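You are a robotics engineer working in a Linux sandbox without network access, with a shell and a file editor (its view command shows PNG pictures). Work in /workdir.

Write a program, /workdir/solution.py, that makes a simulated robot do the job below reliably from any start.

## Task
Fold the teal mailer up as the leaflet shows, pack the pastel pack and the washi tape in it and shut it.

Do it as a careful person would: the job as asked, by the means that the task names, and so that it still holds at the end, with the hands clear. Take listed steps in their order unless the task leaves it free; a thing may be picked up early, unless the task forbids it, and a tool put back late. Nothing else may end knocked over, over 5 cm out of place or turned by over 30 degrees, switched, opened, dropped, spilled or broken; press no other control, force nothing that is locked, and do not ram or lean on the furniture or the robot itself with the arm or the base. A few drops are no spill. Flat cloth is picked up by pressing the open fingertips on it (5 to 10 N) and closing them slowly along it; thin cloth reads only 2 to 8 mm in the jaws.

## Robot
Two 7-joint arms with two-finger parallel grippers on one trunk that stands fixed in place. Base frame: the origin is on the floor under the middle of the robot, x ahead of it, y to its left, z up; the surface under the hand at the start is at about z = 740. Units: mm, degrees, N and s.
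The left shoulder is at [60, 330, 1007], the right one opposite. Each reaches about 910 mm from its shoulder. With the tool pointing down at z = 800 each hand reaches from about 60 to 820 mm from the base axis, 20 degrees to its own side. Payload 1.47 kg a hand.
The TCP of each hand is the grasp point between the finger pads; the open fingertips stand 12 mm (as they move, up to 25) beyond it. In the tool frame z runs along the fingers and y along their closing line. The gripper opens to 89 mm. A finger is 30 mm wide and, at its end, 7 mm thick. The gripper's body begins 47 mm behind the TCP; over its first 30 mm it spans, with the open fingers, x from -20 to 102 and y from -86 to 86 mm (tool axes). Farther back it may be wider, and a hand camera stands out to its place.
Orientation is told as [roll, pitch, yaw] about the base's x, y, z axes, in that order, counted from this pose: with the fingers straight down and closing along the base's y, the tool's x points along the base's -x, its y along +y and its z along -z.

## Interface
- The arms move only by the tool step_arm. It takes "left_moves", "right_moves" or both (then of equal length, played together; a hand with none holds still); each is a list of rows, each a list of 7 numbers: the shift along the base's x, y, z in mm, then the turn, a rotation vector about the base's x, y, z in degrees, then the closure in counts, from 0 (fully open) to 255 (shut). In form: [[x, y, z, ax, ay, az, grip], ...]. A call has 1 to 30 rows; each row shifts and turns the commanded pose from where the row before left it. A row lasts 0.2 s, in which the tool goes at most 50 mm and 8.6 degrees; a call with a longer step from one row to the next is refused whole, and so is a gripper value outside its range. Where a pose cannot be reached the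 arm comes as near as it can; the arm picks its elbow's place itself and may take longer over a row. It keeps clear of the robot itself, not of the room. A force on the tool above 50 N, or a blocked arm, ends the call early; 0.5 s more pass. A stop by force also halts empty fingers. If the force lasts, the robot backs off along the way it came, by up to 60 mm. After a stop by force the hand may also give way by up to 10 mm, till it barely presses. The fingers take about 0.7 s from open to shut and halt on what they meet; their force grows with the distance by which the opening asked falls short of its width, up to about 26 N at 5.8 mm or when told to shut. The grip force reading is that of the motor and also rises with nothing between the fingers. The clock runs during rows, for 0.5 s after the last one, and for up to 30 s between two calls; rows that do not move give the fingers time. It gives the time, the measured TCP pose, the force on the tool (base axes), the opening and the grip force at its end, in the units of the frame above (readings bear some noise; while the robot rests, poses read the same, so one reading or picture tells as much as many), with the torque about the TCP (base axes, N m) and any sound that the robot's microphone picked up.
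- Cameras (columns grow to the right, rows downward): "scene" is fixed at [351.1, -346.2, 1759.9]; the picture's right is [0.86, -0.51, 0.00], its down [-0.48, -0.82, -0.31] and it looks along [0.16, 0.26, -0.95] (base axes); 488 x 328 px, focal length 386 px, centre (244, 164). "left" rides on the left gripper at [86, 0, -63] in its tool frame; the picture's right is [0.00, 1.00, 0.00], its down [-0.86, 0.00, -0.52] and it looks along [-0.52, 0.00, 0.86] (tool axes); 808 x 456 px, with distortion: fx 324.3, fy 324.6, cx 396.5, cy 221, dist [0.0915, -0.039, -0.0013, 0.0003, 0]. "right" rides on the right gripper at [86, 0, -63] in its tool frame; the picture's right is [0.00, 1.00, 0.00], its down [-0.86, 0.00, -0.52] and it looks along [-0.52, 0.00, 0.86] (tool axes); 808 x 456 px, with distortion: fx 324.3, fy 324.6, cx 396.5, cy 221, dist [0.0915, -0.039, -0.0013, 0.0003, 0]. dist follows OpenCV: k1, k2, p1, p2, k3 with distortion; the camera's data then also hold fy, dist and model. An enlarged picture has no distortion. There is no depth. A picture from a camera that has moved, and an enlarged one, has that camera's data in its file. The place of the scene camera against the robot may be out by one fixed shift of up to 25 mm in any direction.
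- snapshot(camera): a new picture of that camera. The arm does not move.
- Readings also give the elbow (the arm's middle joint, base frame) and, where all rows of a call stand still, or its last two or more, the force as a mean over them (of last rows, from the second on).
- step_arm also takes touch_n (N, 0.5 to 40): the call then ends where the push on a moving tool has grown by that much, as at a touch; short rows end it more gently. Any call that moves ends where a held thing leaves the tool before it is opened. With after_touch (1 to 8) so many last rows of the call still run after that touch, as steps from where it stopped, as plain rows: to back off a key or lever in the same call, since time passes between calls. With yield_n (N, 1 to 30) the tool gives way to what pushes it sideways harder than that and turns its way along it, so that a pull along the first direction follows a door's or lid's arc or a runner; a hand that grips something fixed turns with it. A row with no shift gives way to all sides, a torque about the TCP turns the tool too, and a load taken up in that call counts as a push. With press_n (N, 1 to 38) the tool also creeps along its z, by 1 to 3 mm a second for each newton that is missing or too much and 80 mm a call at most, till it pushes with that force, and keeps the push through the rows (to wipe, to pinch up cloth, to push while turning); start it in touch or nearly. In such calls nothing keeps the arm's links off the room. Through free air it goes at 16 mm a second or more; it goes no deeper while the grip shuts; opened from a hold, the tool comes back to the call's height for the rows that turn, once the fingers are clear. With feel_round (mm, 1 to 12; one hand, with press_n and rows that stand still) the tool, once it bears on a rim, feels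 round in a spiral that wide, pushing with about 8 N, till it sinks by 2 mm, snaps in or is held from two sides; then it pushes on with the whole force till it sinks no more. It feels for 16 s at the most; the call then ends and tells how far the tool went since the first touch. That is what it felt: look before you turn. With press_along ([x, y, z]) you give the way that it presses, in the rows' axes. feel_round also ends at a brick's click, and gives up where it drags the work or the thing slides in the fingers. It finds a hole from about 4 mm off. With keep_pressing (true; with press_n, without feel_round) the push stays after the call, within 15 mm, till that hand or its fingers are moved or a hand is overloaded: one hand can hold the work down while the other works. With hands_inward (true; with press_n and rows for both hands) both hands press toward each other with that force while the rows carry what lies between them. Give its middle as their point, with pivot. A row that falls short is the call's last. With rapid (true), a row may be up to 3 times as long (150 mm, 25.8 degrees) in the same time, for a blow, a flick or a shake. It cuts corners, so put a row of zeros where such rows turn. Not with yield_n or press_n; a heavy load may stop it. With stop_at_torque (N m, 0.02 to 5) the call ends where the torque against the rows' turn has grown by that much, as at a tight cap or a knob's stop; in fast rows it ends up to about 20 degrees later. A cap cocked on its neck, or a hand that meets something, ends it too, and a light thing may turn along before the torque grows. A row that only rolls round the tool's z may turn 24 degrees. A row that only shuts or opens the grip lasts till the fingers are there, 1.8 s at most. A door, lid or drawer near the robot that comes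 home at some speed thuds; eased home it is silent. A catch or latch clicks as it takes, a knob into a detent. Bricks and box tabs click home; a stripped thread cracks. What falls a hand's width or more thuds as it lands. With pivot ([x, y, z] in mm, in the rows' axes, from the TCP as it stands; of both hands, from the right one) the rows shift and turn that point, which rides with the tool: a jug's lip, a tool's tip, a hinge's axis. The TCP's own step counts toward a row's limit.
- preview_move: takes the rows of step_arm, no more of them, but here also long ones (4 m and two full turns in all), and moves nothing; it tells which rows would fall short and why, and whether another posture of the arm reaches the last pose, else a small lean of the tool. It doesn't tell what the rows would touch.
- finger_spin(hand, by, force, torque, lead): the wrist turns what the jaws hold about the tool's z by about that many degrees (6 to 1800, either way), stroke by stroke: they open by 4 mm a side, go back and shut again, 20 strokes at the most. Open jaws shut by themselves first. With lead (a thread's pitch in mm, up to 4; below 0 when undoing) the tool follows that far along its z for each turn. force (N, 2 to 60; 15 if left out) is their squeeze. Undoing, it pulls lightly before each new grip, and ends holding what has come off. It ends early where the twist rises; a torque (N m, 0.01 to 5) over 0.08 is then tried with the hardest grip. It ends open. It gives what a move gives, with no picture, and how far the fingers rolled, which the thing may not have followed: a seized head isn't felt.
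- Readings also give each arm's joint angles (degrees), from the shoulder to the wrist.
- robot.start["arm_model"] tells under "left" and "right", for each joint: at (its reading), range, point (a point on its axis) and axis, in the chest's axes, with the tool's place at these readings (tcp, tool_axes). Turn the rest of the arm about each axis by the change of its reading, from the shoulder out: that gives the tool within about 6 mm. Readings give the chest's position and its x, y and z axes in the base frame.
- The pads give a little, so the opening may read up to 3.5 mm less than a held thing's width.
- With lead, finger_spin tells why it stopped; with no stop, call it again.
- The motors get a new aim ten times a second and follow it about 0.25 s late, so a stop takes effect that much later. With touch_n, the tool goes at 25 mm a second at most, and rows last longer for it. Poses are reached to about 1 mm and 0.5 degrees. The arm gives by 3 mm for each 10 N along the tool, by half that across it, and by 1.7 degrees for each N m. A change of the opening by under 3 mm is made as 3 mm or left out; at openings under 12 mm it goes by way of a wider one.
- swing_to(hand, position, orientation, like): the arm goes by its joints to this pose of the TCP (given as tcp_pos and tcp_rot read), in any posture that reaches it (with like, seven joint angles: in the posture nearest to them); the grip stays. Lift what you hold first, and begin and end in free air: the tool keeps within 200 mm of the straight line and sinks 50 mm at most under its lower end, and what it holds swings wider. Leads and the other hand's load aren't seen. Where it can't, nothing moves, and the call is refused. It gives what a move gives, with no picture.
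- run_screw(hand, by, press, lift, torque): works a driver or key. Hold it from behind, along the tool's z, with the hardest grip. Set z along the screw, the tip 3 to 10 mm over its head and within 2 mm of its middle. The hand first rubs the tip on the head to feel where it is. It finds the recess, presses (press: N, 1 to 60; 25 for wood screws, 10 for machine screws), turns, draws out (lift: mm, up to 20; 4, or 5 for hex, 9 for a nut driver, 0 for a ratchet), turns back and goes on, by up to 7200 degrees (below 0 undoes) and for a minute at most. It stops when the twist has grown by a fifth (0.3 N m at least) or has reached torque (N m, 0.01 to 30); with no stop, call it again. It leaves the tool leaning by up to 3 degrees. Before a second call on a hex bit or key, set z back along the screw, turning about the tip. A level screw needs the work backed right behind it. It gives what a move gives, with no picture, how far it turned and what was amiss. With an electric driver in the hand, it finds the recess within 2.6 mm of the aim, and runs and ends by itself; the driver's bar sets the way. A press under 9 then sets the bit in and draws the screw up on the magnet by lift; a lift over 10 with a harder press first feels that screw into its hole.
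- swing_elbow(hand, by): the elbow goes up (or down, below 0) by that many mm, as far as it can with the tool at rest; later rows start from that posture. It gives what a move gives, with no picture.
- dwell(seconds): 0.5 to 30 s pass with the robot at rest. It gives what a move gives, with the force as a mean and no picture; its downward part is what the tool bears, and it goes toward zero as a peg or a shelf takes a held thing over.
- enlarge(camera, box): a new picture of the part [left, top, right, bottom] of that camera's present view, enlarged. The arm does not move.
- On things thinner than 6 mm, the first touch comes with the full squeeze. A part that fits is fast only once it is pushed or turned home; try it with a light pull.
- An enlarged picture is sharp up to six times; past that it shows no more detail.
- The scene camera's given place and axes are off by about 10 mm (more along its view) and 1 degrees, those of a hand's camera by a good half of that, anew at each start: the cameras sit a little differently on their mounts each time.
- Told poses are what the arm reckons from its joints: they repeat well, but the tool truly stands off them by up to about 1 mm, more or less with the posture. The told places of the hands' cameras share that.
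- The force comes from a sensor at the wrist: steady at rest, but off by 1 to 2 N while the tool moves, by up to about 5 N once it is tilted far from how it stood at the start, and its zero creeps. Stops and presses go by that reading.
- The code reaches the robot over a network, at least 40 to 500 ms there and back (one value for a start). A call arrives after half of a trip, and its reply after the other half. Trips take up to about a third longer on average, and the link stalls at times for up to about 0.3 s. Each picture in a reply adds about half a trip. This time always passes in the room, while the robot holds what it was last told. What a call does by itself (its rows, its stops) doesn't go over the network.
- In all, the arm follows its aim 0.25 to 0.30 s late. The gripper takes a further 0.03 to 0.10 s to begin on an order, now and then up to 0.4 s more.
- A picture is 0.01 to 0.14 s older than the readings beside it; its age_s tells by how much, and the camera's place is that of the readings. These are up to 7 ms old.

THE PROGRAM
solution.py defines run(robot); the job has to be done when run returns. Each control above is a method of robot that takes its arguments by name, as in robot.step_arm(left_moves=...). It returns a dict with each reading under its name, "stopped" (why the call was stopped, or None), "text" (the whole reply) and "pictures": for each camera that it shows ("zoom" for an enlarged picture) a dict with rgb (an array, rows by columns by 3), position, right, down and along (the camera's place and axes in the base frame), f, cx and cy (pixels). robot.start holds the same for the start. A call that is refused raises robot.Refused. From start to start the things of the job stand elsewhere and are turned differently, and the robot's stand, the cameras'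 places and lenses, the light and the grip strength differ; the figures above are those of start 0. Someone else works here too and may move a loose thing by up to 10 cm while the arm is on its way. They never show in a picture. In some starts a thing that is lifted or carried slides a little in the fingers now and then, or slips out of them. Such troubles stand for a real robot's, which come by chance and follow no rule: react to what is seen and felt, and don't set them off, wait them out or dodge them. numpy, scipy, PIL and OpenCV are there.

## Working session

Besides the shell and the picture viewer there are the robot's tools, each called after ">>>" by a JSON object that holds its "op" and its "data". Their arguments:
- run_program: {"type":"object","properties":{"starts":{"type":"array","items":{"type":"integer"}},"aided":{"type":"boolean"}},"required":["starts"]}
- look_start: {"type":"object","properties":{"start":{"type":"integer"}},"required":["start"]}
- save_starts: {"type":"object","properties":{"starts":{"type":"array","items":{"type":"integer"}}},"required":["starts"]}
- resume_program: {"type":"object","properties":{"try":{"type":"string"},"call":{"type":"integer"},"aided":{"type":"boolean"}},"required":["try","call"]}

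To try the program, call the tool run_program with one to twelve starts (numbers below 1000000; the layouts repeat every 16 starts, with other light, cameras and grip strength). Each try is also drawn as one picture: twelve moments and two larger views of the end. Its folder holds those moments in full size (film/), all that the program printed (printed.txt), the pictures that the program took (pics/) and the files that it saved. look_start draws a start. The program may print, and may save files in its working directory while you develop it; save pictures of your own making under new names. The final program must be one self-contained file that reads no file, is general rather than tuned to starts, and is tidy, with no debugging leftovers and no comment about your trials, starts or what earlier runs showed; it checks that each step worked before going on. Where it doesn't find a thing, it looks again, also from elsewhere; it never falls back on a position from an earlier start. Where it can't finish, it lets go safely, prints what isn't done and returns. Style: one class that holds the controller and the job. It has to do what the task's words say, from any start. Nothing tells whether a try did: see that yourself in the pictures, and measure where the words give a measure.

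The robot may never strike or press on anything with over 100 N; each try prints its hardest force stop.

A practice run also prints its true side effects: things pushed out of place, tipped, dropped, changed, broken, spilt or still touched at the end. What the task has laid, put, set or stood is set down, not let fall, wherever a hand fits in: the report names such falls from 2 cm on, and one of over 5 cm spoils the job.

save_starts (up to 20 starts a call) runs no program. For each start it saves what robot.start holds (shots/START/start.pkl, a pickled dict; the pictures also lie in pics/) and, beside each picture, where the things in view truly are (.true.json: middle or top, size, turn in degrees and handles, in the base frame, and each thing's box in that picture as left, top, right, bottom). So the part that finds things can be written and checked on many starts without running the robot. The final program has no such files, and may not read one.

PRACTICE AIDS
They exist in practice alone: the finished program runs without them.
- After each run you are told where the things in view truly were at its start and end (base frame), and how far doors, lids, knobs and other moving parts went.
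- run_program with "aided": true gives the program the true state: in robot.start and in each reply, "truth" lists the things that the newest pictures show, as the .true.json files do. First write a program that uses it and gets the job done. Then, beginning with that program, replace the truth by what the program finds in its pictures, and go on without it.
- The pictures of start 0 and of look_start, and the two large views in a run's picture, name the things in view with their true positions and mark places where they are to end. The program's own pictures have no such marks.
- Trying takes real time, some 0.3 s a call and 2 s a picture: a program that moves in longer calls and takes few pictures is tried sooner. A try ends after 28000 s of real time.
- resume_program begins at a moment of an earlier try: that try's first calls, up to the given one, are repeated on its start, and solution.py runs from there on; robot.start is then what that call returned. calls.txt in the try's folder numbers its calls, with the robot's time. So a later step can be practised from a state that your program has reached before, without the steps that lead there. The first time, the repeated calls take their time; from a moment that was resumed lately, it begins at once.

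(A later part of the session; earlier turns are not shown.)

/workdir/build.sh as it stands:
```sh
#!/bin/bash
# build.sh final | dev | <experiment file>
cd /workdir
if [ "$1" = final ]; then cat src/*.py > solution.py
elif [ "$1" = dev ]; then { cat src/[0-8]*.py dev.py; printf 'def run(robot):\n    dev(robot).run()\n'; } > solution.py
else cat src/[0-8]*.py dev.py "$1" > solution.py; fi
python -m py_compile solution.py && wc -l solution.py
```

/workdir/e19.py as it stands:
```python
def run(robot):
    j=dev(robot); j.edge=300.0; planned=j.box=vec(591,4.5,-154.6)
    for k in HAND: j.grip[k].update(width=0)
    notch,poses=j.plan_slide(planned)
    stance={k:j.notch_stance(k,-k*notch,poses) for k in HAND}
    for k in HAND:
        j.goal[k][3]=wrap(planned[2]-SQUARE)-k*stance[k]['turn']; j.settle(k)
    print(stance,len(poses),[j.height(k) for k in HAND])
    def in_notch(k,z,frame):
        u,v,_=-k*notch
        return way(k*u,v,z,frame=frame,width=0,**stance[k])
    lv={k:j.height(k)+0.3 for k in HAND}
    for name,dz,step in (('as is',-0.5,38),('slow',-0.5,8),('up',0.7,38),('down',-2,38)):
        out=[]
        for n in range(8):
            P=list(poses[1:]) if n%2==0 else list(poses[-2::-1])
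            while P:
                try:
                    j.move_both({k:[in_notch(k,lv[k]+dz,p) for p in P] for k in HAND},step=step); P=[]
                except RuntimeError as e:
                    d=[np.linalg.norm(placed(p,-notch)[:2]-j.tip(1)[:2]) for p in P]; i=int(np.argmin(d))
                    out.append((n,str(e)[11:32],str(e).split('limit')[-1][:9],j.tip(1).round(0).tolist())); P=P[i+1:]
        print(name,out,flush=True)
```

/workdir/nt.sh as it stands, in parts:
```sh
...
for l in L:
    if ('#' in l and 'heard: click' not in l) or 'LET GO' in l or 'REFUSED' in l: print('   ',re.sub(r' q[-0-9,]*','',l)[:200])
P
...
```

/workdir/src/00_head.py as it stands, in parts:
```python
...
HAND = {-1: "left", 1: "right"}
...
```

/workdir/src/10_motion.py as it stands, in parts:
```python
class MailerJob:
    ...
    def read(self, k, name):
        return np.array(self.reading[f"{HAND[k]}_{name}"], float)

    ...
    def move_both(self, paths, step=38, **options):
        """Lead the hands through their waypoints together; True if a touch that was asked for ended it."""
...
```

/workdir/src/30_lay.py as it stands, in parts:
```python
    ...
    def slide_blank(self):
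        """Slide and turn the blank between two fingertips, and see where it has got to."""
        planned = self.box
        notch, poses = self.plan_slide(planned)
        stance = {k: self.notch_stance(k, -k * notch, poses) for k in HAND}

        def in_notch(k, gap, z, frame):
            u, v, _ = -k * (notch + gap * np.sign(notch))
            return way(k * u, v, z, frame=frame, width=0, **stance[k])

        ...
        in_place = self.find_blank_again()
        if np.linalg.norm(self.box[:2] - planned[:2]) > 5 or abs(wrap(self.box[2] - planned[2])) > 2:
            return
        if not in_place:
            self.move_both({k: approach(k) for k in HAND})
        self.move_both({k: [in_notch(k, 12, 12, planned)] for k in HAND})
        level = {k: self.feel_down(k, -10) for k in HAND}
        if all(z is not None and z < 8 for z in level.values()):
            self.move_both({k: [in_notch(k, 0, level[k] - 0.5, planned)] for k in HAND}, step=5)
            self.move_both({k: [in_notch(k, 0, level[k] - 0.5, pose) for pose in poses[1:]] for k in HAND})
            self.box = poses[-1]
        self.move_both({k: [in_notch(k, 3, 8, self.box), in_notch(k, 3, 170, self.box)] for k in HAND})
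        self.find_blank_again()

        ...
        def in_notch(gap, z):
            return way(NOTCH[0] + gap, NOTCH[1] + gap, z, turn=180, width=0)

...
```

>>> {"op": "resume_program", "data": {"try": "069_start81", "call": 34, "aided": true}}

```text
start 81: the program ran to its end; ended at 308 s after 60 calls; force stops 20, the hardest at 50 N; side effects: swap box front is still touched; swap box right inner is still touched; picture: runs/070_start81/film.png
truly, at the start (base frame, mm): teal mailer middle [590.0, 5.0, 741.0], turned -155.0 degrees; pastel pack middle [549.0, 251.0, 749.0], turned -122.0 degrees; teal mailer inside top [592.0, 1.0, 743.0], turned -155.0 degrees; washi tape middle [471.0, -342.0, 749.0], turned -107.0 degrees; teal mailer left front ear middle [661.0, 140.0, 741.0], turned to -0.0 degrees (shut 90.0, open 0.0); teal mailer front wall middle [550.0, 88.0, 741.0], turned to 0.0 degrees (shut 90.0, open 0.0); teal mailer left outer wall middle [708.0, 60.0, 741.0], turned to 0.0 degrees (shut 90.0, open 0.0); teal mailer right inner wall middle [410.0, -80.0, 741.0], turned to 0.0 degrees (shut 90.0, open 0.0); teal mailer left wall top middle [739.0, 75.0, 741.0], turned to 0.0 degrees (shut 90.0, open 0.0); teal mailer right back ear middle [518.0, -131.0, 741.0], turned to 0.0 degrees (shut 90.0, open 0.0); teal mailer right wall top middle [441.0, -66.0, 741.0], turned to 0.0 degrees (shut 90.0, open 0.0); teal mailer left inner wall middle [770.0, 90.0, 741.0], turned to 0.0 degrees (shut 90.0, open 0.0); teal mailer right lid wing middle [569.0, -210.0, 741.0], turned to 0.0 degrees (shut 90.0, open 0.0); teal mailer right front ear middle [440.0, 35.0, 741.0], turned to -0.0 degrees (shut 90.0, open 0.0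); teal mailer right outer wall middle [472.0, -51.0, 741.0], turned to 0.0 degrees (shut 90.0, open 0.0); teal mailer left back ear middle [740.0, -26.0, 741.0], turned to 0.0 degrees (shut 90.0, open 0.0)
truly, at the end (base frame, mm): teal mailer middle [688.0, -10.0, 742.0], turned -159.0 degrees; pastel pack middle [547.0, 277.0, 749.0], turned -122.0 degrees; teal mailer inside top [689.0, -14.0, 743.0], turned -159.0 degrees; washi tape middle [471.0, -342.0, 749.0], turned -107.0 degrees; teal mailer right inner wall middle [501.0, -81.0, 742.0], turned to -0.1 degrees (shut 90.0, open 0.0); teal mailer left front ear middle [769.0, 119.0, 742.0], turned to 0.1 degrees (shut 90.0, open 0.0); teal mailer front wall middle [654.0, 76.0, 742.0], turned to -0.0 degrees (shut 90.0, open 0.0); teal mailer right wall top middle [534.0, -69.0, 742.0], turned to -0.0 degrees (shut 90.0, open 0.0); teal mailer right outer wall middle [566.0, -57.0, 742.0], turned to 0.1 degrees (shut 90.0, open 0.0); teal mailer right back ear middle [606.0, -140.0, 742.0], turned to 0.0 degrees (shut 90.0, open 0.0); teal mailer left outer wall middle [809.0, 36.0, 742.0], turned to 0.0 degrees (shut 90.0, open 0.0); teal mailer left wall top middle [842.0, 48.0, 742.0], turned to -0.0 degrees (shut 90.0, open 0.0); teal mailer right front ear middle [540.0, 32.0, 742.0], turned to 0.1 degrees (shut 90.0, open 0.0); teal mailer right lid wing middle [651.0, -223.0, 742.0], turned to 0.1 degrees (shut 90.0, open 0.0); teal mailer left inner wall middle [874.0, 61.0, 742.0], turned to 0.0 degrees (shut 90.0, open 0.0); teal mailer left back ear middle [835.0, -52.0, 742.0], turned to 0.0 degrees (shut 90.0, open 0.0)
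truly, parts that move: teal mailer left front ear turns from 90 (shut) to 0 (open) degrees: -0 at the start, -0 to 0.2 on the way, 0.1 at the end; teal mailer front wall turns from 90 (shut) to 0 (open) degrees: 0 at the start, -0.1 to 0.1 on the way, -0 at the end; teal mailer left outer wall turns from 90 (shut) to 0 (open) degrees: 0 at the start, 0 to 0 on the way, 0 at the end; teal mailer right inner wall turns from 90 (shut) to 0 (open) degrees: 0 at the start, -0.1 to 0.4 on the way, -0.1 at the end; teal mailer left wall top turns from 90 (shut) to 0 (open) degrees: 0 at the start, -0.1 to 0.4 on the way, -0 at the end; teal mailer right back ear turns from 90 (shut) to 0 (open) degrees: 0 at the start, 0 to 0.1 on the way, 0 at the end; teal mailer right wall top turns from 90 (shut) to 0 (open) degrees: 0 at the start, -0.3 to 0.6 on the way, -0 at the end; teal mailer left inner wall turns from 90 (shut) to 0 (open) degrees: 0 at the start, 0 to 0.1 on the way, 0 at the end
{-1: {'turn': 180, 'out': 0}, 1: {'turn': 0, 'out': 0}} 22 [np.float64(-0.17498209794041486), np.float64(-0.1750948449249563)]
as is [(1, 'row 4 (left hand): th', ' at 50 N ', [482.0, -211.0, 740.0]), (1, 'row 11 (left hand): t', ' at 50 N ', [440.0, -210.0, 742.0]), (3, 'row 10 (left hand): t', ' at 50 N ', [433.0, -220.0, 742.0]), (3, 'row 3 (left hand): th', ' at 50 N ', [434.0, -217.0, 742.0]), (5, 'row 11 (left hand): t', ' at 50 N ', [434.0, -218.0, 742.0]), (5, 'row 7 (left hand): th', ' at 50 N ', [450.0, -195.0, 743.0]), (7, 'row 7 (left hand): th', ' at 50 N ', [458.0, -217.0, 743.0]), (7, 'row 16 (left hand): t', ' at 50 N ', [469.0, -156.0, 743.0])]
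slow []
up [(7, 'row 16 (left hand): t', ' at 50 N ', [450.0, -192.0, 741.0])]
down [(1, 'row 8 (left hand): th', ' at 50 N ', [441.0, -222.0, 740.0]), (1, 'row 4 (left hand): th', ' at 50 N ', [432.0, -219.0, 740.0]), (1, 'row 11 (left hand): t', ' at 50 N ', [467.0, -158.0, 740.0]), (3, 'row 9 (left hand): th', ' at 50 N ', [435.0, -222.0, 740.0]), (3, 'row 4 (left hand): th', ' at 50 N ', [433.0, -218.0, 739.0]), (3, 'row 5 (left hand): th', ' at 50 N ', [442.0, -206.0, 740.0]), (5, 'row 8 (left hand): th', ' at 50 N ', [450.0, -221.0, 740.0]), (5, 'row 4 (left hand): th', ' at 50 N ', [434.0, -221.0, 740.0]), (5, 'row 5 (left hand): th', ' at 50 N ', [434.0, -215.0, 740.0]), (5, 'row 6 (left hand): th', ' at 50 N ', [449.0, -194.0, 739.0]), (7, 'row 14 (left hand): t', ' at 50 N ', [441.0, -206.0, 740.0])]
```

```bash
cd /workdir && sed -i "s/for name,dz,step in (.*/for name,dz,step in (('slow8',-0.5,8),('slow8 down',-2,8),('slow5 down',-2,5),('slow8 up',0.3,8),('slow12 down',-2,12)):/; s/for n in range(8):/for n in range(10):/" e19.py && ./build.sh e19.py
```

```text
1176 solution.py
```

>>> {"op": "resume_program", "data": {"try": "069_start81", "call": 34, "aided": true}}

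```text
start 81: the program ran to its end; ended at 731 s after 126 calls; force stops 21, the hardest at 50 N; side effects: swap box right back ear is still touched; swap box right side is still touched; picture: runs/071_start81/film.png
truly, at the start (base frame, mm): teal mailer middle [590.0, 5.0, 741.0], turned -155.0 degrees; pastel pack middle [549.0, 251.0, 749.0], turned -122.0 degrees; teal mailer inside top [592.0, 1.0, 743.0], turned -155.0 degrees; washi tape middle [471.0, -342.0, 749.0], turned -107.0 degrees; teal mailer left front ear middle [661.0, 140.0, 741.0], turned to -0.0 degrees (shut 90.0, open 0.0); teal mailer front wall middle [550.0, 88.0, 741.0], turned to 0.0 degrees (shut 90.0, open 0.0); teal mailer left outer wall middle [708.0, 60.0, 741.0], turned to 0.0 degrees (shut 90.0, open 0.0); teal mailer right inner wall middle [410.0, -80.0, 741.0], turned to 0.0 degrees (shut 90.0, open 0.0); teal mailer left wall top middle [739.0, 75.0, 741.0], turned to 0.0 degrees (shut 90.0, open 0.0); teal mailer right back ear middle [518.0, -131.0, 741.0], turned to 0.0 degrees (shut 90.0, open 0.0); teal mailer right wall top middle [441.0, -66.0, 741.0], turned to 0.0 degrees (shut 90.0, open 0.0); teal mailer left inner wall middle [770.0, 90.0, 741.0], turned to 0.0 degrees (shut 90.0, open 0.0); teal mailer right lid wing middle [569.0, -210.0, 741.0], turned to 0.0 degrees (shut 90.0, open 0.0); teal mailer right front ear middle [440.0, 35.0, 741.0], turned to -0.0 degrees (shut 90.0, open 0.0); teal mailer right outer wall middle [472.0, -51.0, 741.0], turned to 0.0 degrees (shut 90.0, open 0.0); teal mailer left back ear middle [740.0, -26.0, 741.0], turned to 0.0 degrees (shut 90.0, open 0.0)
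truly, at the end (base frame, mm): teal mailer middle [575.0, -5.0, 742.0], turned -152.0 degrees; pastel pack middle [547.0, 277.0, 749.0], turned -122.0 degrees; teal mailer inside top [577.0, -8.0, 743.0], turned -152.0 degrees; washi tape middle [471.0, -342.0, 749.0], turned -107.0 degrees; teal mailer right back ear middle [511.0, -143.0, 741.0], turned to -0.0 degrees (shut 90.0, open 0.0); teal mailer left front ear middle [640.0, 134.0, 742.0], turned to 0.1 degrees (shut 90.0, open 0.0); teal mailer left inner wall middle [751.0, 89.0, 742.0], turned to 0.1 degrees (shut 90.0, open 0.0); teal mailer left wall top middle [721.0, 73.0, 742.0], turned to -0.1 degrees (shut 90.0, open 0.0); teal mailer right outer wall middle [461.0, -66.0, 741.0], turned to -0.0 degrees (shut 90.0, open 0.0); teal mailer right wall top middle [430.0, -83.0, 742.0], turned to 0.6 degrees (shut 90.0, open 0.0); teal mailer left outer wall middle [690.0, 56.0, 742.0], turned to 0.0 degrees (shut 90.0, open 0.0); teal mailer right inner wall middle [400.0, -99.0, 742.0], turned to -0.1 degrees (shut 90.0, open 0.0); teal mailer right lid wing middle [565.0, -220.0, 742.0], turned to 0.1 degrees (shut 90.0, open 0.0); teal mailer back wall middle [619.0, -87.0, 742.0], turned to 0.1 degrees (shut 90.0, open 0.0); teal mailer right front ear middle [424.0, 18.0, 742.0], turned to 0.1 degrees (shut 90.0, open 0.0); teal mailer left back ear middle [726.0, -28.0, 742.0], turned to 0.1 degrees (shut 90.0, open 0.0)
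truly, parts that move: teal mailer left front ear turns from 90 (shut) to 0 (open) degrees: -0 at the start, -0.1 to 0.6 on the way, 0.1 at the end; teal mailer front wall turns from 90 (shut) to 0 (open) degrees: 0 at the start, -0.1 to 0 on the way, -0 at the end; teal mailer left outer wall turns from 90 (shut) to 0 (open) degrees: 0 at the start, 0 to 0 on the way, 0 at the end; teal mailer right inner wall turns from 90 (shut) to 0 (open) degrees: 0 at the start, -0.1 to 0 on the way, -0.1 at the end; teal mailer left wall top turns from 90 (shut) to 0 (open) degrees: 0 at the start, -0.1 to 0.1 on the way, -0.1 at the end; teal mailer right back ear turns from 90 (shut) to 0 (open) degrees: 0 at the start, -0.2 to 0.4 on the way, -0 at the end; teal mailer right wall top turns from 90 (shut) to 0 (open) degrees: 0 at the start, 0 to 0.7 on the way, 0.6 at the end; teal mailer left inner wall turns from 90 (shut) to 0 (open) degrees: 0 at the start, 0 to 0.1 on the way, 0.1 at the end
{-1: {'turn': 180, 'out': 0}, 1: {'turn': 0, 'out': 0}} 22 [np.float64(-0.17498209794041486), np.float64(-0.1750948449249563)]
slow8 [(3, 'row 6 (left hand): th', ' at 50 N ', [482.0, -212.0, 740.0]), (5, 'row 12 (left hand): t', ' at 50 N ', [458.0, -218.0, 740.0])]
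slow8 down [(1, 'row 13 (left hand): t', ' at 50 N ', [454.0, -219.0, 740.0]), (5, 'row 19 (left hand): t', ' at 50 N ', [432.0, -221.0, 740.0]), (7, 'row 7 (left hand): th', ' at 50 N ', [482.0, -213.0, 740.0])]
slow5 down []
slow8 up []
slow12 down [(1, 'row 7 (left hand): th', ' at 50 N ', [462.0, -217.0, 743.0]), (1, 'row 5 (left hand): th', ' at 50 N ', [443.0, -220.0, 742.0]), (1, 'row 4 (left hand): th', ' at 50 N ', [435.0, -221.0, 743.0]), (1, 'row 5 (left hand): th', ' at 50 N ', [433.0, -218.0, 742.0]), (3, 'row 6 (left hand): th', ' at 50 N ', [469.0, -215.0, 743.0]), (3, 'row 4 (left hand): th', ' at 50 N ', [455.0, -219.0, 743.0]), (3, 'row 3 (left hand): th', ' at 50 N ', [447.0, -220.0, 743.0]), (3, 'row 5 (left hand): th', ' at 50 N ', [434.0, -220.0, 743.0]), (5, 'row 8 (left hand): th', ' at 50 N ', [449.0, -220.0, 743.0]), (5, 'row 7 (left hand): th', ' at 50 N ', [433.0, -220.0, 742.0]), (7, 'row 7 (left hand): th', ' at 50 N ', [462.0, -216.0, 743.0]), (7, 'row 3 (left hand): th', ' at 50 N ', [459.0, -218.0, 743.0]), (7, 'row 5 (left hand): th', ' at 50 N ', [437.0, -221.0, 743.0]), (7, 'row 3 (left hand): th', ' at 50 N ', [434.0, -221.0, 743.0]), (9, 'row 9 (left hand): th', ' at 50 N ', [439.0, -221.0, 743.0]), (9, 'row 4 (left hand): th', ' at 50 N ', [434.0, -219.0, 743.0])]
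```

```bash
cd /workdir && sed -E 's/ q[-0-9,]*//g; s/ w0.0//g; s/#stopped.*/STOP/; s/ t[0-9]+ [^ ]* / /' runs/071_start81/log.txt | awk 'NR%3==0' | cut -c1-110
```

```text
3 L 1,-160,-0 F-2.0,-1.1,3.9 R 221,123,-0 F2.3,0.1,3.7 | d112,-18,26
6 L -176,-209,-0 F2.3,-0.4,5.1 R 171,151,-0 F1.9,0.7,3.7 | d169,-27,64
9 L 160,-79,-0 F-0.9,-0.7,2.1 R 160,80,2 F1.2,1.9,6.5 | d13,-1,2
12 L -131,-203,-0 F-0.2,0.4,-0.1 R 216,144,-0 F2.1,0.1,5.7 | d175,-30,50 STOP
15 L -34,-173,0 F0.0,0.2,0.4 R 227,127,1 F-1.8,-0.1,5.0 | d129,-20,30
18 L 161,-79,-0 F-0.2,-0.3,1.5 R 159,80,2 F2.0,1.6,6.6 | d12,-2,2
21 L 1,-161,-0 F0.2,0.2,0.4 R 219,123,2 F2.0,1.2,5.8 | d113,-18,26
24 L -173,-210,-0 F4.3,-2.1,10.9 R 170,150,2 F5.0,-0.0,11.7 | d167,-26,62
27 L 159,-80,-0 F-2.8,-1.6,6.6 R 160,80,-1 F3.6,0.9,7.3 | d1,0,1
30 L -1,-160,-0 F-1.7,-0.9,4.1 R 220,124,-0 F4.1,2.7,8.0 | d112,-18,26
33 L -176,-209,-0 F3.1,-0.5,5.9 R 169,150,-0 F4.1,0.8,7.7 | d169,-28,64
36 L 160,-80,-0 F-3.0,-1.9,6.5 R 160,80,-1 F1.7,0.4,3.1 | d2,-0,1
39 L -155,-209,-0 F0.6,-0.6,3.0 R 192,149,-0 F1.5,-0.7,3.0 | d173,-32,58 STOP
42 L -33,-172,0 F2.6,1.0,5.5 R 228,128,-1 F-1.9,-1.3,2.8 | d129,-20,30
45 L 160,-79,-0 F-2.8,-2.2,7.0 R 159,80,-0 F2.8,1.2,5.2 | d1,0,1
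48 L -175,-208,-0 F3.0,-0.2,5.5 R 169,149,-0 F1.9,0.5,3.6 | d170,-29,64
51 L 160,-79,-0 F-3.0,-2.2,7.1 R 160,80,-1 F1.1,0.9,2.8 | d1,0,1
54 L -175,-208,-0 F3.2,0.3,6.2 R 169,149,-0 F2.3,0.4,3.6 | d169,-29,64
57 L 160,-78,-0 F-3.4,-1.6,7.4 R 160,79,-0 F1.5,0.7,3.2 | d1,0,1
60 L -175,-209,-0 F2.9,1.1,5.2 R 170,149,-0 F2.4,0.2,3.7 | d169,-29,64
63 L 160,-79,-0 F-3.3,-1.8,7.3 R 160,79,-0 F1.5,0.8,3.4 | d1,0,1
66 L -175,-209,-0 F2.4,0.3,5.0 R 169,149,-0 F2.2,-0.0,3.1 | d170,-29,64
69 L 160,-79,-0 F-3.6,-1.8,7.2 R 160,80,-0 F1.7,-0.0,3.1 | d2,1,1
72 L -175,-209,-0 F2.8,0.7,5.5 R 169,149,-1 F2.3,0.4,4.1 | d170,-29,64
75 L 160,-79,-0 F-3.4,-1.6,7.0 R 160,80,-1 F2.0,0.4,3.3 | d1,0,1
78 L 1,-159,1 F-0.3,0.3,0.5 R 220,123,2 F2.4,1.3,7.1 | d118,-12,28
81 L -176,-209,1 F-0.1,0.3,0.6 R 170,150,2 F3.4,-0.2,8.4 | d163,-16,60
84 L -35,-172,1 F0.0,0.1,0.4 R 227,128,2 F-1.2,-0.3,5.7 | d124,-4,29
87 L 161,-78,1 F-0.4,0.5,0.7 R 160,80,2 F2.6,1.8,7.4 | d19,10,5
90 L 1,-159,0 F-0.4,0.6,0.8 R 220,124,2 F3.0,1.6,8.3 | d119,-3,31
93 L -176,-208,1 F-0.4,-0.2,0.5 R 170,150,2 F3.9,0.0,8.2 | d141,-7,55
96 L -136,-203,-0 F3.4,0.7,7.0 R 208,146,2 F4.9,-1.8,12.5 | d149,-4,47
99 L -111,-198,-0 F-0.5,0.3,0.5 R 230,139,2 F1.8,-0.3,2.8 | d161,-6,41 STOP
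102 L 159,-80,-0 F-2.8,-1.6,5.9 R 159,80,3 F3.4,2.1,9.0 | d21,7,5
105 L -139,-206,-0 F0.6,0.7,2.8 R 204,146,3 F0.1,-0.4,2.2 | d167,-14,52 STOP
108 L -92,-191,-0 F-0.3,-0.3,1.6 R 238,135,3 F0.1,-0.3,0.2 | d175,-18,42 STOP
111 L -174,-210,-0 F5.6,-1.9,11.4 R 170,150,2 F5.6,0.9,12.9 | d159,-14,58
114 L 159,-80,-0 F-3.5,-1.8,6.7 R 159,81,2 F2.9,1.9,7.9 | d21,4,4
117 L -133,-205,-0 F-0.6,-1.6,6.8 R 211,144,3 F0.1,-0.3,1.2 | d172,-15,49 STOP
120 L -95,-192,-0 F-1.1,-0.5,2.2 R 238,136,3 F0.3,-0.6,0.3 | d178,-20,41 STOP
123 L -173,-209,-0 F5.8,-2.4,11.0 R 169,150,2 F6.3,-0.7,13.3 | d165,-17,59
126 L 160,-80,-0 F-2.9,-2.3,6.1 R 159,82,2 F3.7,2.6,10.9 | d19,2,3
```

```bash
cd /workdir && sed -i "s/for name,dz,step in (.*/for name,dz,step in (('slow4',-1.2,4),('slow5',-1.2,5),('slow5 down',-2.2,5),('slow7',-1.2,7)):/; s/vec(591,4.5,-154.6)/vec(488.8,-39.9,178.7)/; s/j.edge=300.0/j.edge=299.1/; s/for n in range(10):/for n in range(8):/" e19.py && ./build.sh e19.py
```

```text
1176 solution.py
```

>>> {"op": "resume_program", "data": {"try": "069_start79", "call": 58, "aided": true}}

```text
start 79: the program ran to its end; ended at 707 s after 122 calls; force stops 22, the hardest at 50 N; side effects: swap box right side is still touched; picture: runs/072_start79/film.png
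truly, at the start (base frame, mm): teal mailer middle [588.0, 35.0, 741.0], turned 157.0 degrees; pastel pack middle [541.0, 246.0, 749.0], turned -2.0 degrees; teal mailer inside top [586.0, 31.0, 743.0], turned 157.0 degrees; washi tape middle [465.0, -354.0, 749.0], turned -114.0 degrees; teal mailer front wall middle [624.0, 120.0, 741.0], turned to 0.0 degrees (shut 90.0, open 0.0); teal mailer right front ear middle [511.0, 167.0, 741.0], turned to -0.0 degrees (shut 90.0, open 0.0); teal mailer left front ear middle [736.0, 71.0, 741.0], turned to -0.0 degrees (shut 90.0, open 0.0); teal mailer right outer wall middle [468.0, 86.0, 741.0], turned to 0.0 degrees (shut 90.0, open 0.0); teal mailer right wall top middle [436.0, 100.0, 741.0], turned to 0.0 degrees (shut 90.0, open 0.0); teal mailer tuck flap middle [480.0, -215.0, 741.0], turned to -0.0 degrees (shut 90.0, open 0.0); teal mailer right inner wall middle [405.0, 113.0, 741.0], turned to 0.0 degrees (shut 90.0, open 0.0); teal mailer right lid wing middle [413.0, -92.0, 741.0], turned to 0.0 degrees (shut 90.0, open 0.0); teal mailer lid middle [515.0, -135.0, 741.0], turned to 0.0 degrees (shut 90.0, open 0.0); teal mailer left outer wall middle [707.0, -17.0, 741.0], turned to 0.0 degrees (shut 90.0, open 0.0); teal mailer left wall top middle [739.0, -30.0, 741.0], turned to 0.0 degrees (shut 90.0, open 0.0); teal mailer back wall middle [551.0, -51.0, 741.0], turned to -0.0 degrees (shut 90.0, open 0.0)
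truly, at the end (base frame, mm): teal mailer middle [488.0, -40.0, 742.0], turned 180.0 degrees; pastel pack middle [544.0, 274.0, 749.0], turned -2.0 degrees; teal mailer inside top [488.0, -44.0, 743.0], turned 180.0 degrees; washi tape middle [470.0, -401.0, 749.0], turned -114.0 degrees; teal mailer right back ear middle [366.0, -131.0, 742.0], turned to 0.0 degrees (shut 90.0, open 0.0); teal mailer left front ear middle [611.0, 52.0, 742.0], turned to 0.1 degrees (shut 90.0, open 0.0); teal mailer left wall top middle [653.0, -40.0, 742.0], turned to 0.2 degrees (shut 90.0, open 0.0); teal mailer right wall top middle [323.0, -40.0, 742.0], turned to 0.1 degrees (shut 90.0, open 0.0); teal mailer right outer wall middle [358.0, -40.0, 742.0], turned to -0.0 degrees (shut 90.0, open 0.0); teal mailer left inner wall middle [688.0, -40.0, 742.0], turned to -0.1 degrees (shut 90.0, open 0.0); teal mailer left outer wall middle [618.0, -40.0, 742.0], turned to -0.0 degrees (shut 90.0, open 0.0); teal mailer right inner wall middle [289.0, -40.0, 742.0], turned to -0.1 degrees (shut 90.0, open 0.0); teal mailer right lid wing middle [378.0, -225.0, 742.0], turned to 0.0 degrees (shut 90.0, open 0.0); teal mailer back wall middle [488.0, -133.0, 742.0], turned to -0.0 degrees (shut 90.0, open 0.0); teal mailer front wall middle [488.0, 53.0, 742.0], turned to 0.0 degrees (shut 90.0, open 0.0); teal mailer right front ear middle [366.0, 52.0, 742.0], turned to 0.1 degrees (shut 90.0, open 0.0)
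truly, parts that move: teal mailer front wall turns from 90 (shut) to 0 (open) degrees: 0 at the start, 0 to 0 on the way, 0 at the end; teal mailer right front ear turns from 90 (shut) to 0 (open) degrees: -0 at the start, -0 to 0.3 on the way, 0.1 at the end; teal mailer left front ear turns from 90 (shut) to 0 (open) degrees: -0 at the start, -0 to 0.1 on the way, 0.1 at the end; teal mailer right outer wall turns from 90 (shut) to 0 (open) degrees: 0 at the start, 0 to 0 on the way, -0 at the end; teal mailer right wall top turns from 90 (shut) to 0 (open) degrees: 0 at the start, 0 to 0.1 on the way, 0.1 at the end; teal mailer tuck flap turns from 90 (shut) to 0 (open) degrees: -0 at the start, -0 to -0 on the way, -0 at the end; teal mailer right inner wall turns from 90 (shut) to 0 (open) degrees: 0 at the start, -0.1 to 0 on the way, -0.1 at the end; teal mailer right lid wing turns from 90 (shut) to 0 (open) degrees: 0 at the start, 0 to 0 on the way, 0 at the end
{-1: {'turn': 180, 'out': 0}, 1: {'turn': 0, 'out': 0}} 25 [np.float64(-0.6749445158030767), np.float64(0.12505548419687784)]
slow4 []
slow5 [(7, 'row 10 (left hand): t', ' at 50 N ', [469.0, -216.0, 740.0])]
slow5 down [(1, 'row 4 (left hand): th', ' at 50 N ', [494.0, -206.0, 740.0]), (1, 'row 4 (left hand): th', ' at 50 N ', [489.0, -209.0, 740.0]), (1, 'row 6 (left hand): th', ' at 50 N ', [472.0, -215.0, 740.0]), (1, 'row 11 (left hand): t', ' at 50 N ', [436.0, -221.0, 740.0]), (3, 'row 6 (left hand): th', ' at 50 N ', [491.0, -208.0, 740.0]), (3, 'row 6 (left hand): th', ' at 50 N ', [477.0, -214.0, 740.0]), (3, 'row 5 (left hand): th', ' at 50 N ', [467.0, -216.0, 740.0]), (3, 'row 8 (left hand): th', ' at 50 N ', [444.0, -221.0, 741.0]), (5, 'row 5 (left hand): th', ' at 50 N ', [494.0, -206.0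, 740.0]), (5, 'row 6 (left hand): th', ' at 50 N ', [478.0, -213.0, 740.0]), (5, 'row 4 (left hand): th', ' at 50 N ', [471.0, -215.0, 740.0]), (5, 'row 10 (left hand): t', ' at 50 N ', [438.0, -221.0, 740.0]), (7, 'row 5 (left hand): th', ' at 50 N ', [495.0, -207.0, 741.0]), (7, 'row 5 (left hand): th', ' at 50 N ', [484.0, -211.0, 740.0]), (7, 'row 8 (left hand): th', ' at 50 N ', [462.0, -218.0, 740.0])]
slow7 [(1, 'row 6 (left hand): th', ' at 50 N ', [479.0, -211.0, 740.0]), (1, 'row 9 (left hand): th', ' at 50 N ', [442.0, -220.0, 740.0]), (3, 'row 5 (left hand): th', ' at 50 N ', [485.0, -211.0, 740.0]), (5, 'row 7 (left hand): th', ' at 50 N ', [474.0, -214.0, 740.0]), (5, 'row 6 (left hand): th', ' at 50 N ', [454.0, -219.0, 740.0]), (7, 'row 4 (left hand): th', ' at 50 N ', [488.0, -208.0, 740.0])]
```

```bash
cd /workdir && sed -E 's/ q[-0-9,]*//g; s/ w0.0//g; s/#stopped.*/STOP/; s/ t[0-9]+ [^ ]* / /' runs/072_start79/log.txt | awk 'NR%5==0' | cut -c1-110
```

```text
5 L -37,-174,-1 F-1.7,-0.8,3.1 R 92,182,0 F-2.1,1.0,3.5 | d63,2,55
10 L -28,-172,-1 F1.8,0.1,2.7 R 97,180,0 F2.4,-0.1,4.3 | d61,4,51
15 L 156,-87,-1 F-0.9,-1.7,2.9 R 156,87,0 F-0.1,1.7,3.2 | d3,0,3
20 L -150,-156,-1 F1.5,-2.1,4.3 R -16,164,0 F2.2,0.3,3.8 | d66,5,89
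25 L 73,-143,-1 F1.7,0.5,3.2 R 138,147,1 F1.7,-1.7,3.9 | d33,1,26
30 L 62,-148,-1 F-2.6,-1.2,3.7 R 134,152,0 F-1.1,1.7,3.4 | d34,1,31
35 L -150,-155,-1 F1.0,-1.4,4.0 R -16,164,0 F1.7,1.5,3.4 | d65,5,89
40 L -55,-174,-1 F1.6,-0.2,2.6 R 80,184,0 F2.6,0.3,3.6 | d66,6,58
45 L 63,-148,-1 F1.3,0.6,2.6 R 134,152,0 F1.5,-1.2,3.0 | d37,-0,28
50 L 161,-80,-1 F-1.6,-1.5,3.1 R 159,79,0 F-0.9,1.6,2.6 | d1,-1,1
55 L 1,-166,-1 F-2.8,-0.7,3.4 R 108,173,0 F-1.4,1.7,3.2 | d52,2,46
60 L -149,-155,-1 F3.3,-2.9,7.6 R -17,163,0 F3.0,2.2,6.4 | d68,5,89
65 L 31,-159,-1 F-4.3,-1.9,7.0 R 119,165,0 F-2.9,2.4,5.9 | d42,2,39
70 L -149,-157,-1 F3.2,-2.8,7.7 R -18,164,0 F3.6,1.4,6.2 | d66,4,89
75 L 24,-161,-1 F-5.1,-1.3,7.6 R 118,167,0 F-2.4,3.0,5.9 | d45,1,40
80 L -149,-156,-0 F3.2,-2.4,7.1 R -17,163,0 F2.5,2.0,6.1 | d66,4,89
85 L 32,-158,-1 F-4.4,-1.3,7.2 R 119,165,0 F-2.6,2.7,6.0 | d42,2,39
90 L -148,-156,-0 F3.6,-3.7,8.5 R -18,164,0 F3.5,2.1,6.5 | d66,5,89
95 L 112,-119,-1 F-4.3,-2.3,6.9 R 151,122,0 F-1.5,4.0,6.8 | d18,2,16
100 L -131,-162,-1 F-0.8,-0.2,1.1 R 6,171,0 F1.6,0.0,1.7 | d70,4,84 STOP
105 L -140,-160,-0 F1.8,-1.8,4.5 R -7,168,0 F1.8,1.3,3.2 | d62,6,86
110 L 27,-160,-1 F1.1,-0.5,3.0 R 120,167,0 F2.9,-1.1,4.4 | d46,3,38
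115 L 57,-149,-1 F-2.8,-1.3,3.5 R 132,155,0 F-0.7,2.0,3.1 | d36,2,32
120 L -140,-159,-0 F-0.3,-1.5,1.9 R -3,168,0 F1.7,-0.3,2.2 | d70,4,86 STOP
```

```bash
cd /workdir && python - <<'P'
p='src/30_lay.py'; s=open(p).read()
old="""            self.move_both({k: [in_notch(k, 0, level[k] - 0.5, planned)] for k in HAND}, step=5)
            self.move_both({k: [in_notch(k, 0, level[k] - 0.5, pose) for pose in poses[1:]] for k in HAND})
"""
new="""            self.move_both({k: [in_notch(k, 0, level[k] - 0.7, pose) for pose in poses] for k in HAND}, step=4)
"""
assert old in s
s=s.replace(old,new)
old='''        """Slide and turn the blank between two fingertips, and see where it has got to."""'''
new='''        """Slide and turn the blank between two fingertips, slowly lest they chatter, and see where it has got to."""'''
assert old in s
s=s.replace(old,new)
open(p,'w').write(s)
P
grep -n "def plan_slide" -A20 src/30_lay.py | tail -8; awk 'length>120' src/*.py; ./build.sh dev
```

```text
38-        parts = np.linspace(0, 1, int(max(abs(off - end) / 4, distance / 9)) + 3)
39-        angles = off + (end - off) * parts
40-        on_table = self.edge + np.maximum(np.hypot(*NOTCH) * abs(sind(angles + slant)) + 32, 122)
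41-        shifted = np.minimum(1.6 * parts, 1)
42-        xs = np.maximum(pose[0] + (on_table[-1] - pose[0]) * shifted, np.minimum(on_table, max(pose[0], on_table[-1])))
43-        xs = np.minimum(xs, pose[0] + 12 * np.arange(len(xs)))
44-        return notch, np.column_stack([xs, pose[1] + (WORK_Y - pose[1]) * shifted, SQUARE + angles])
45-
1154 solution.py
```

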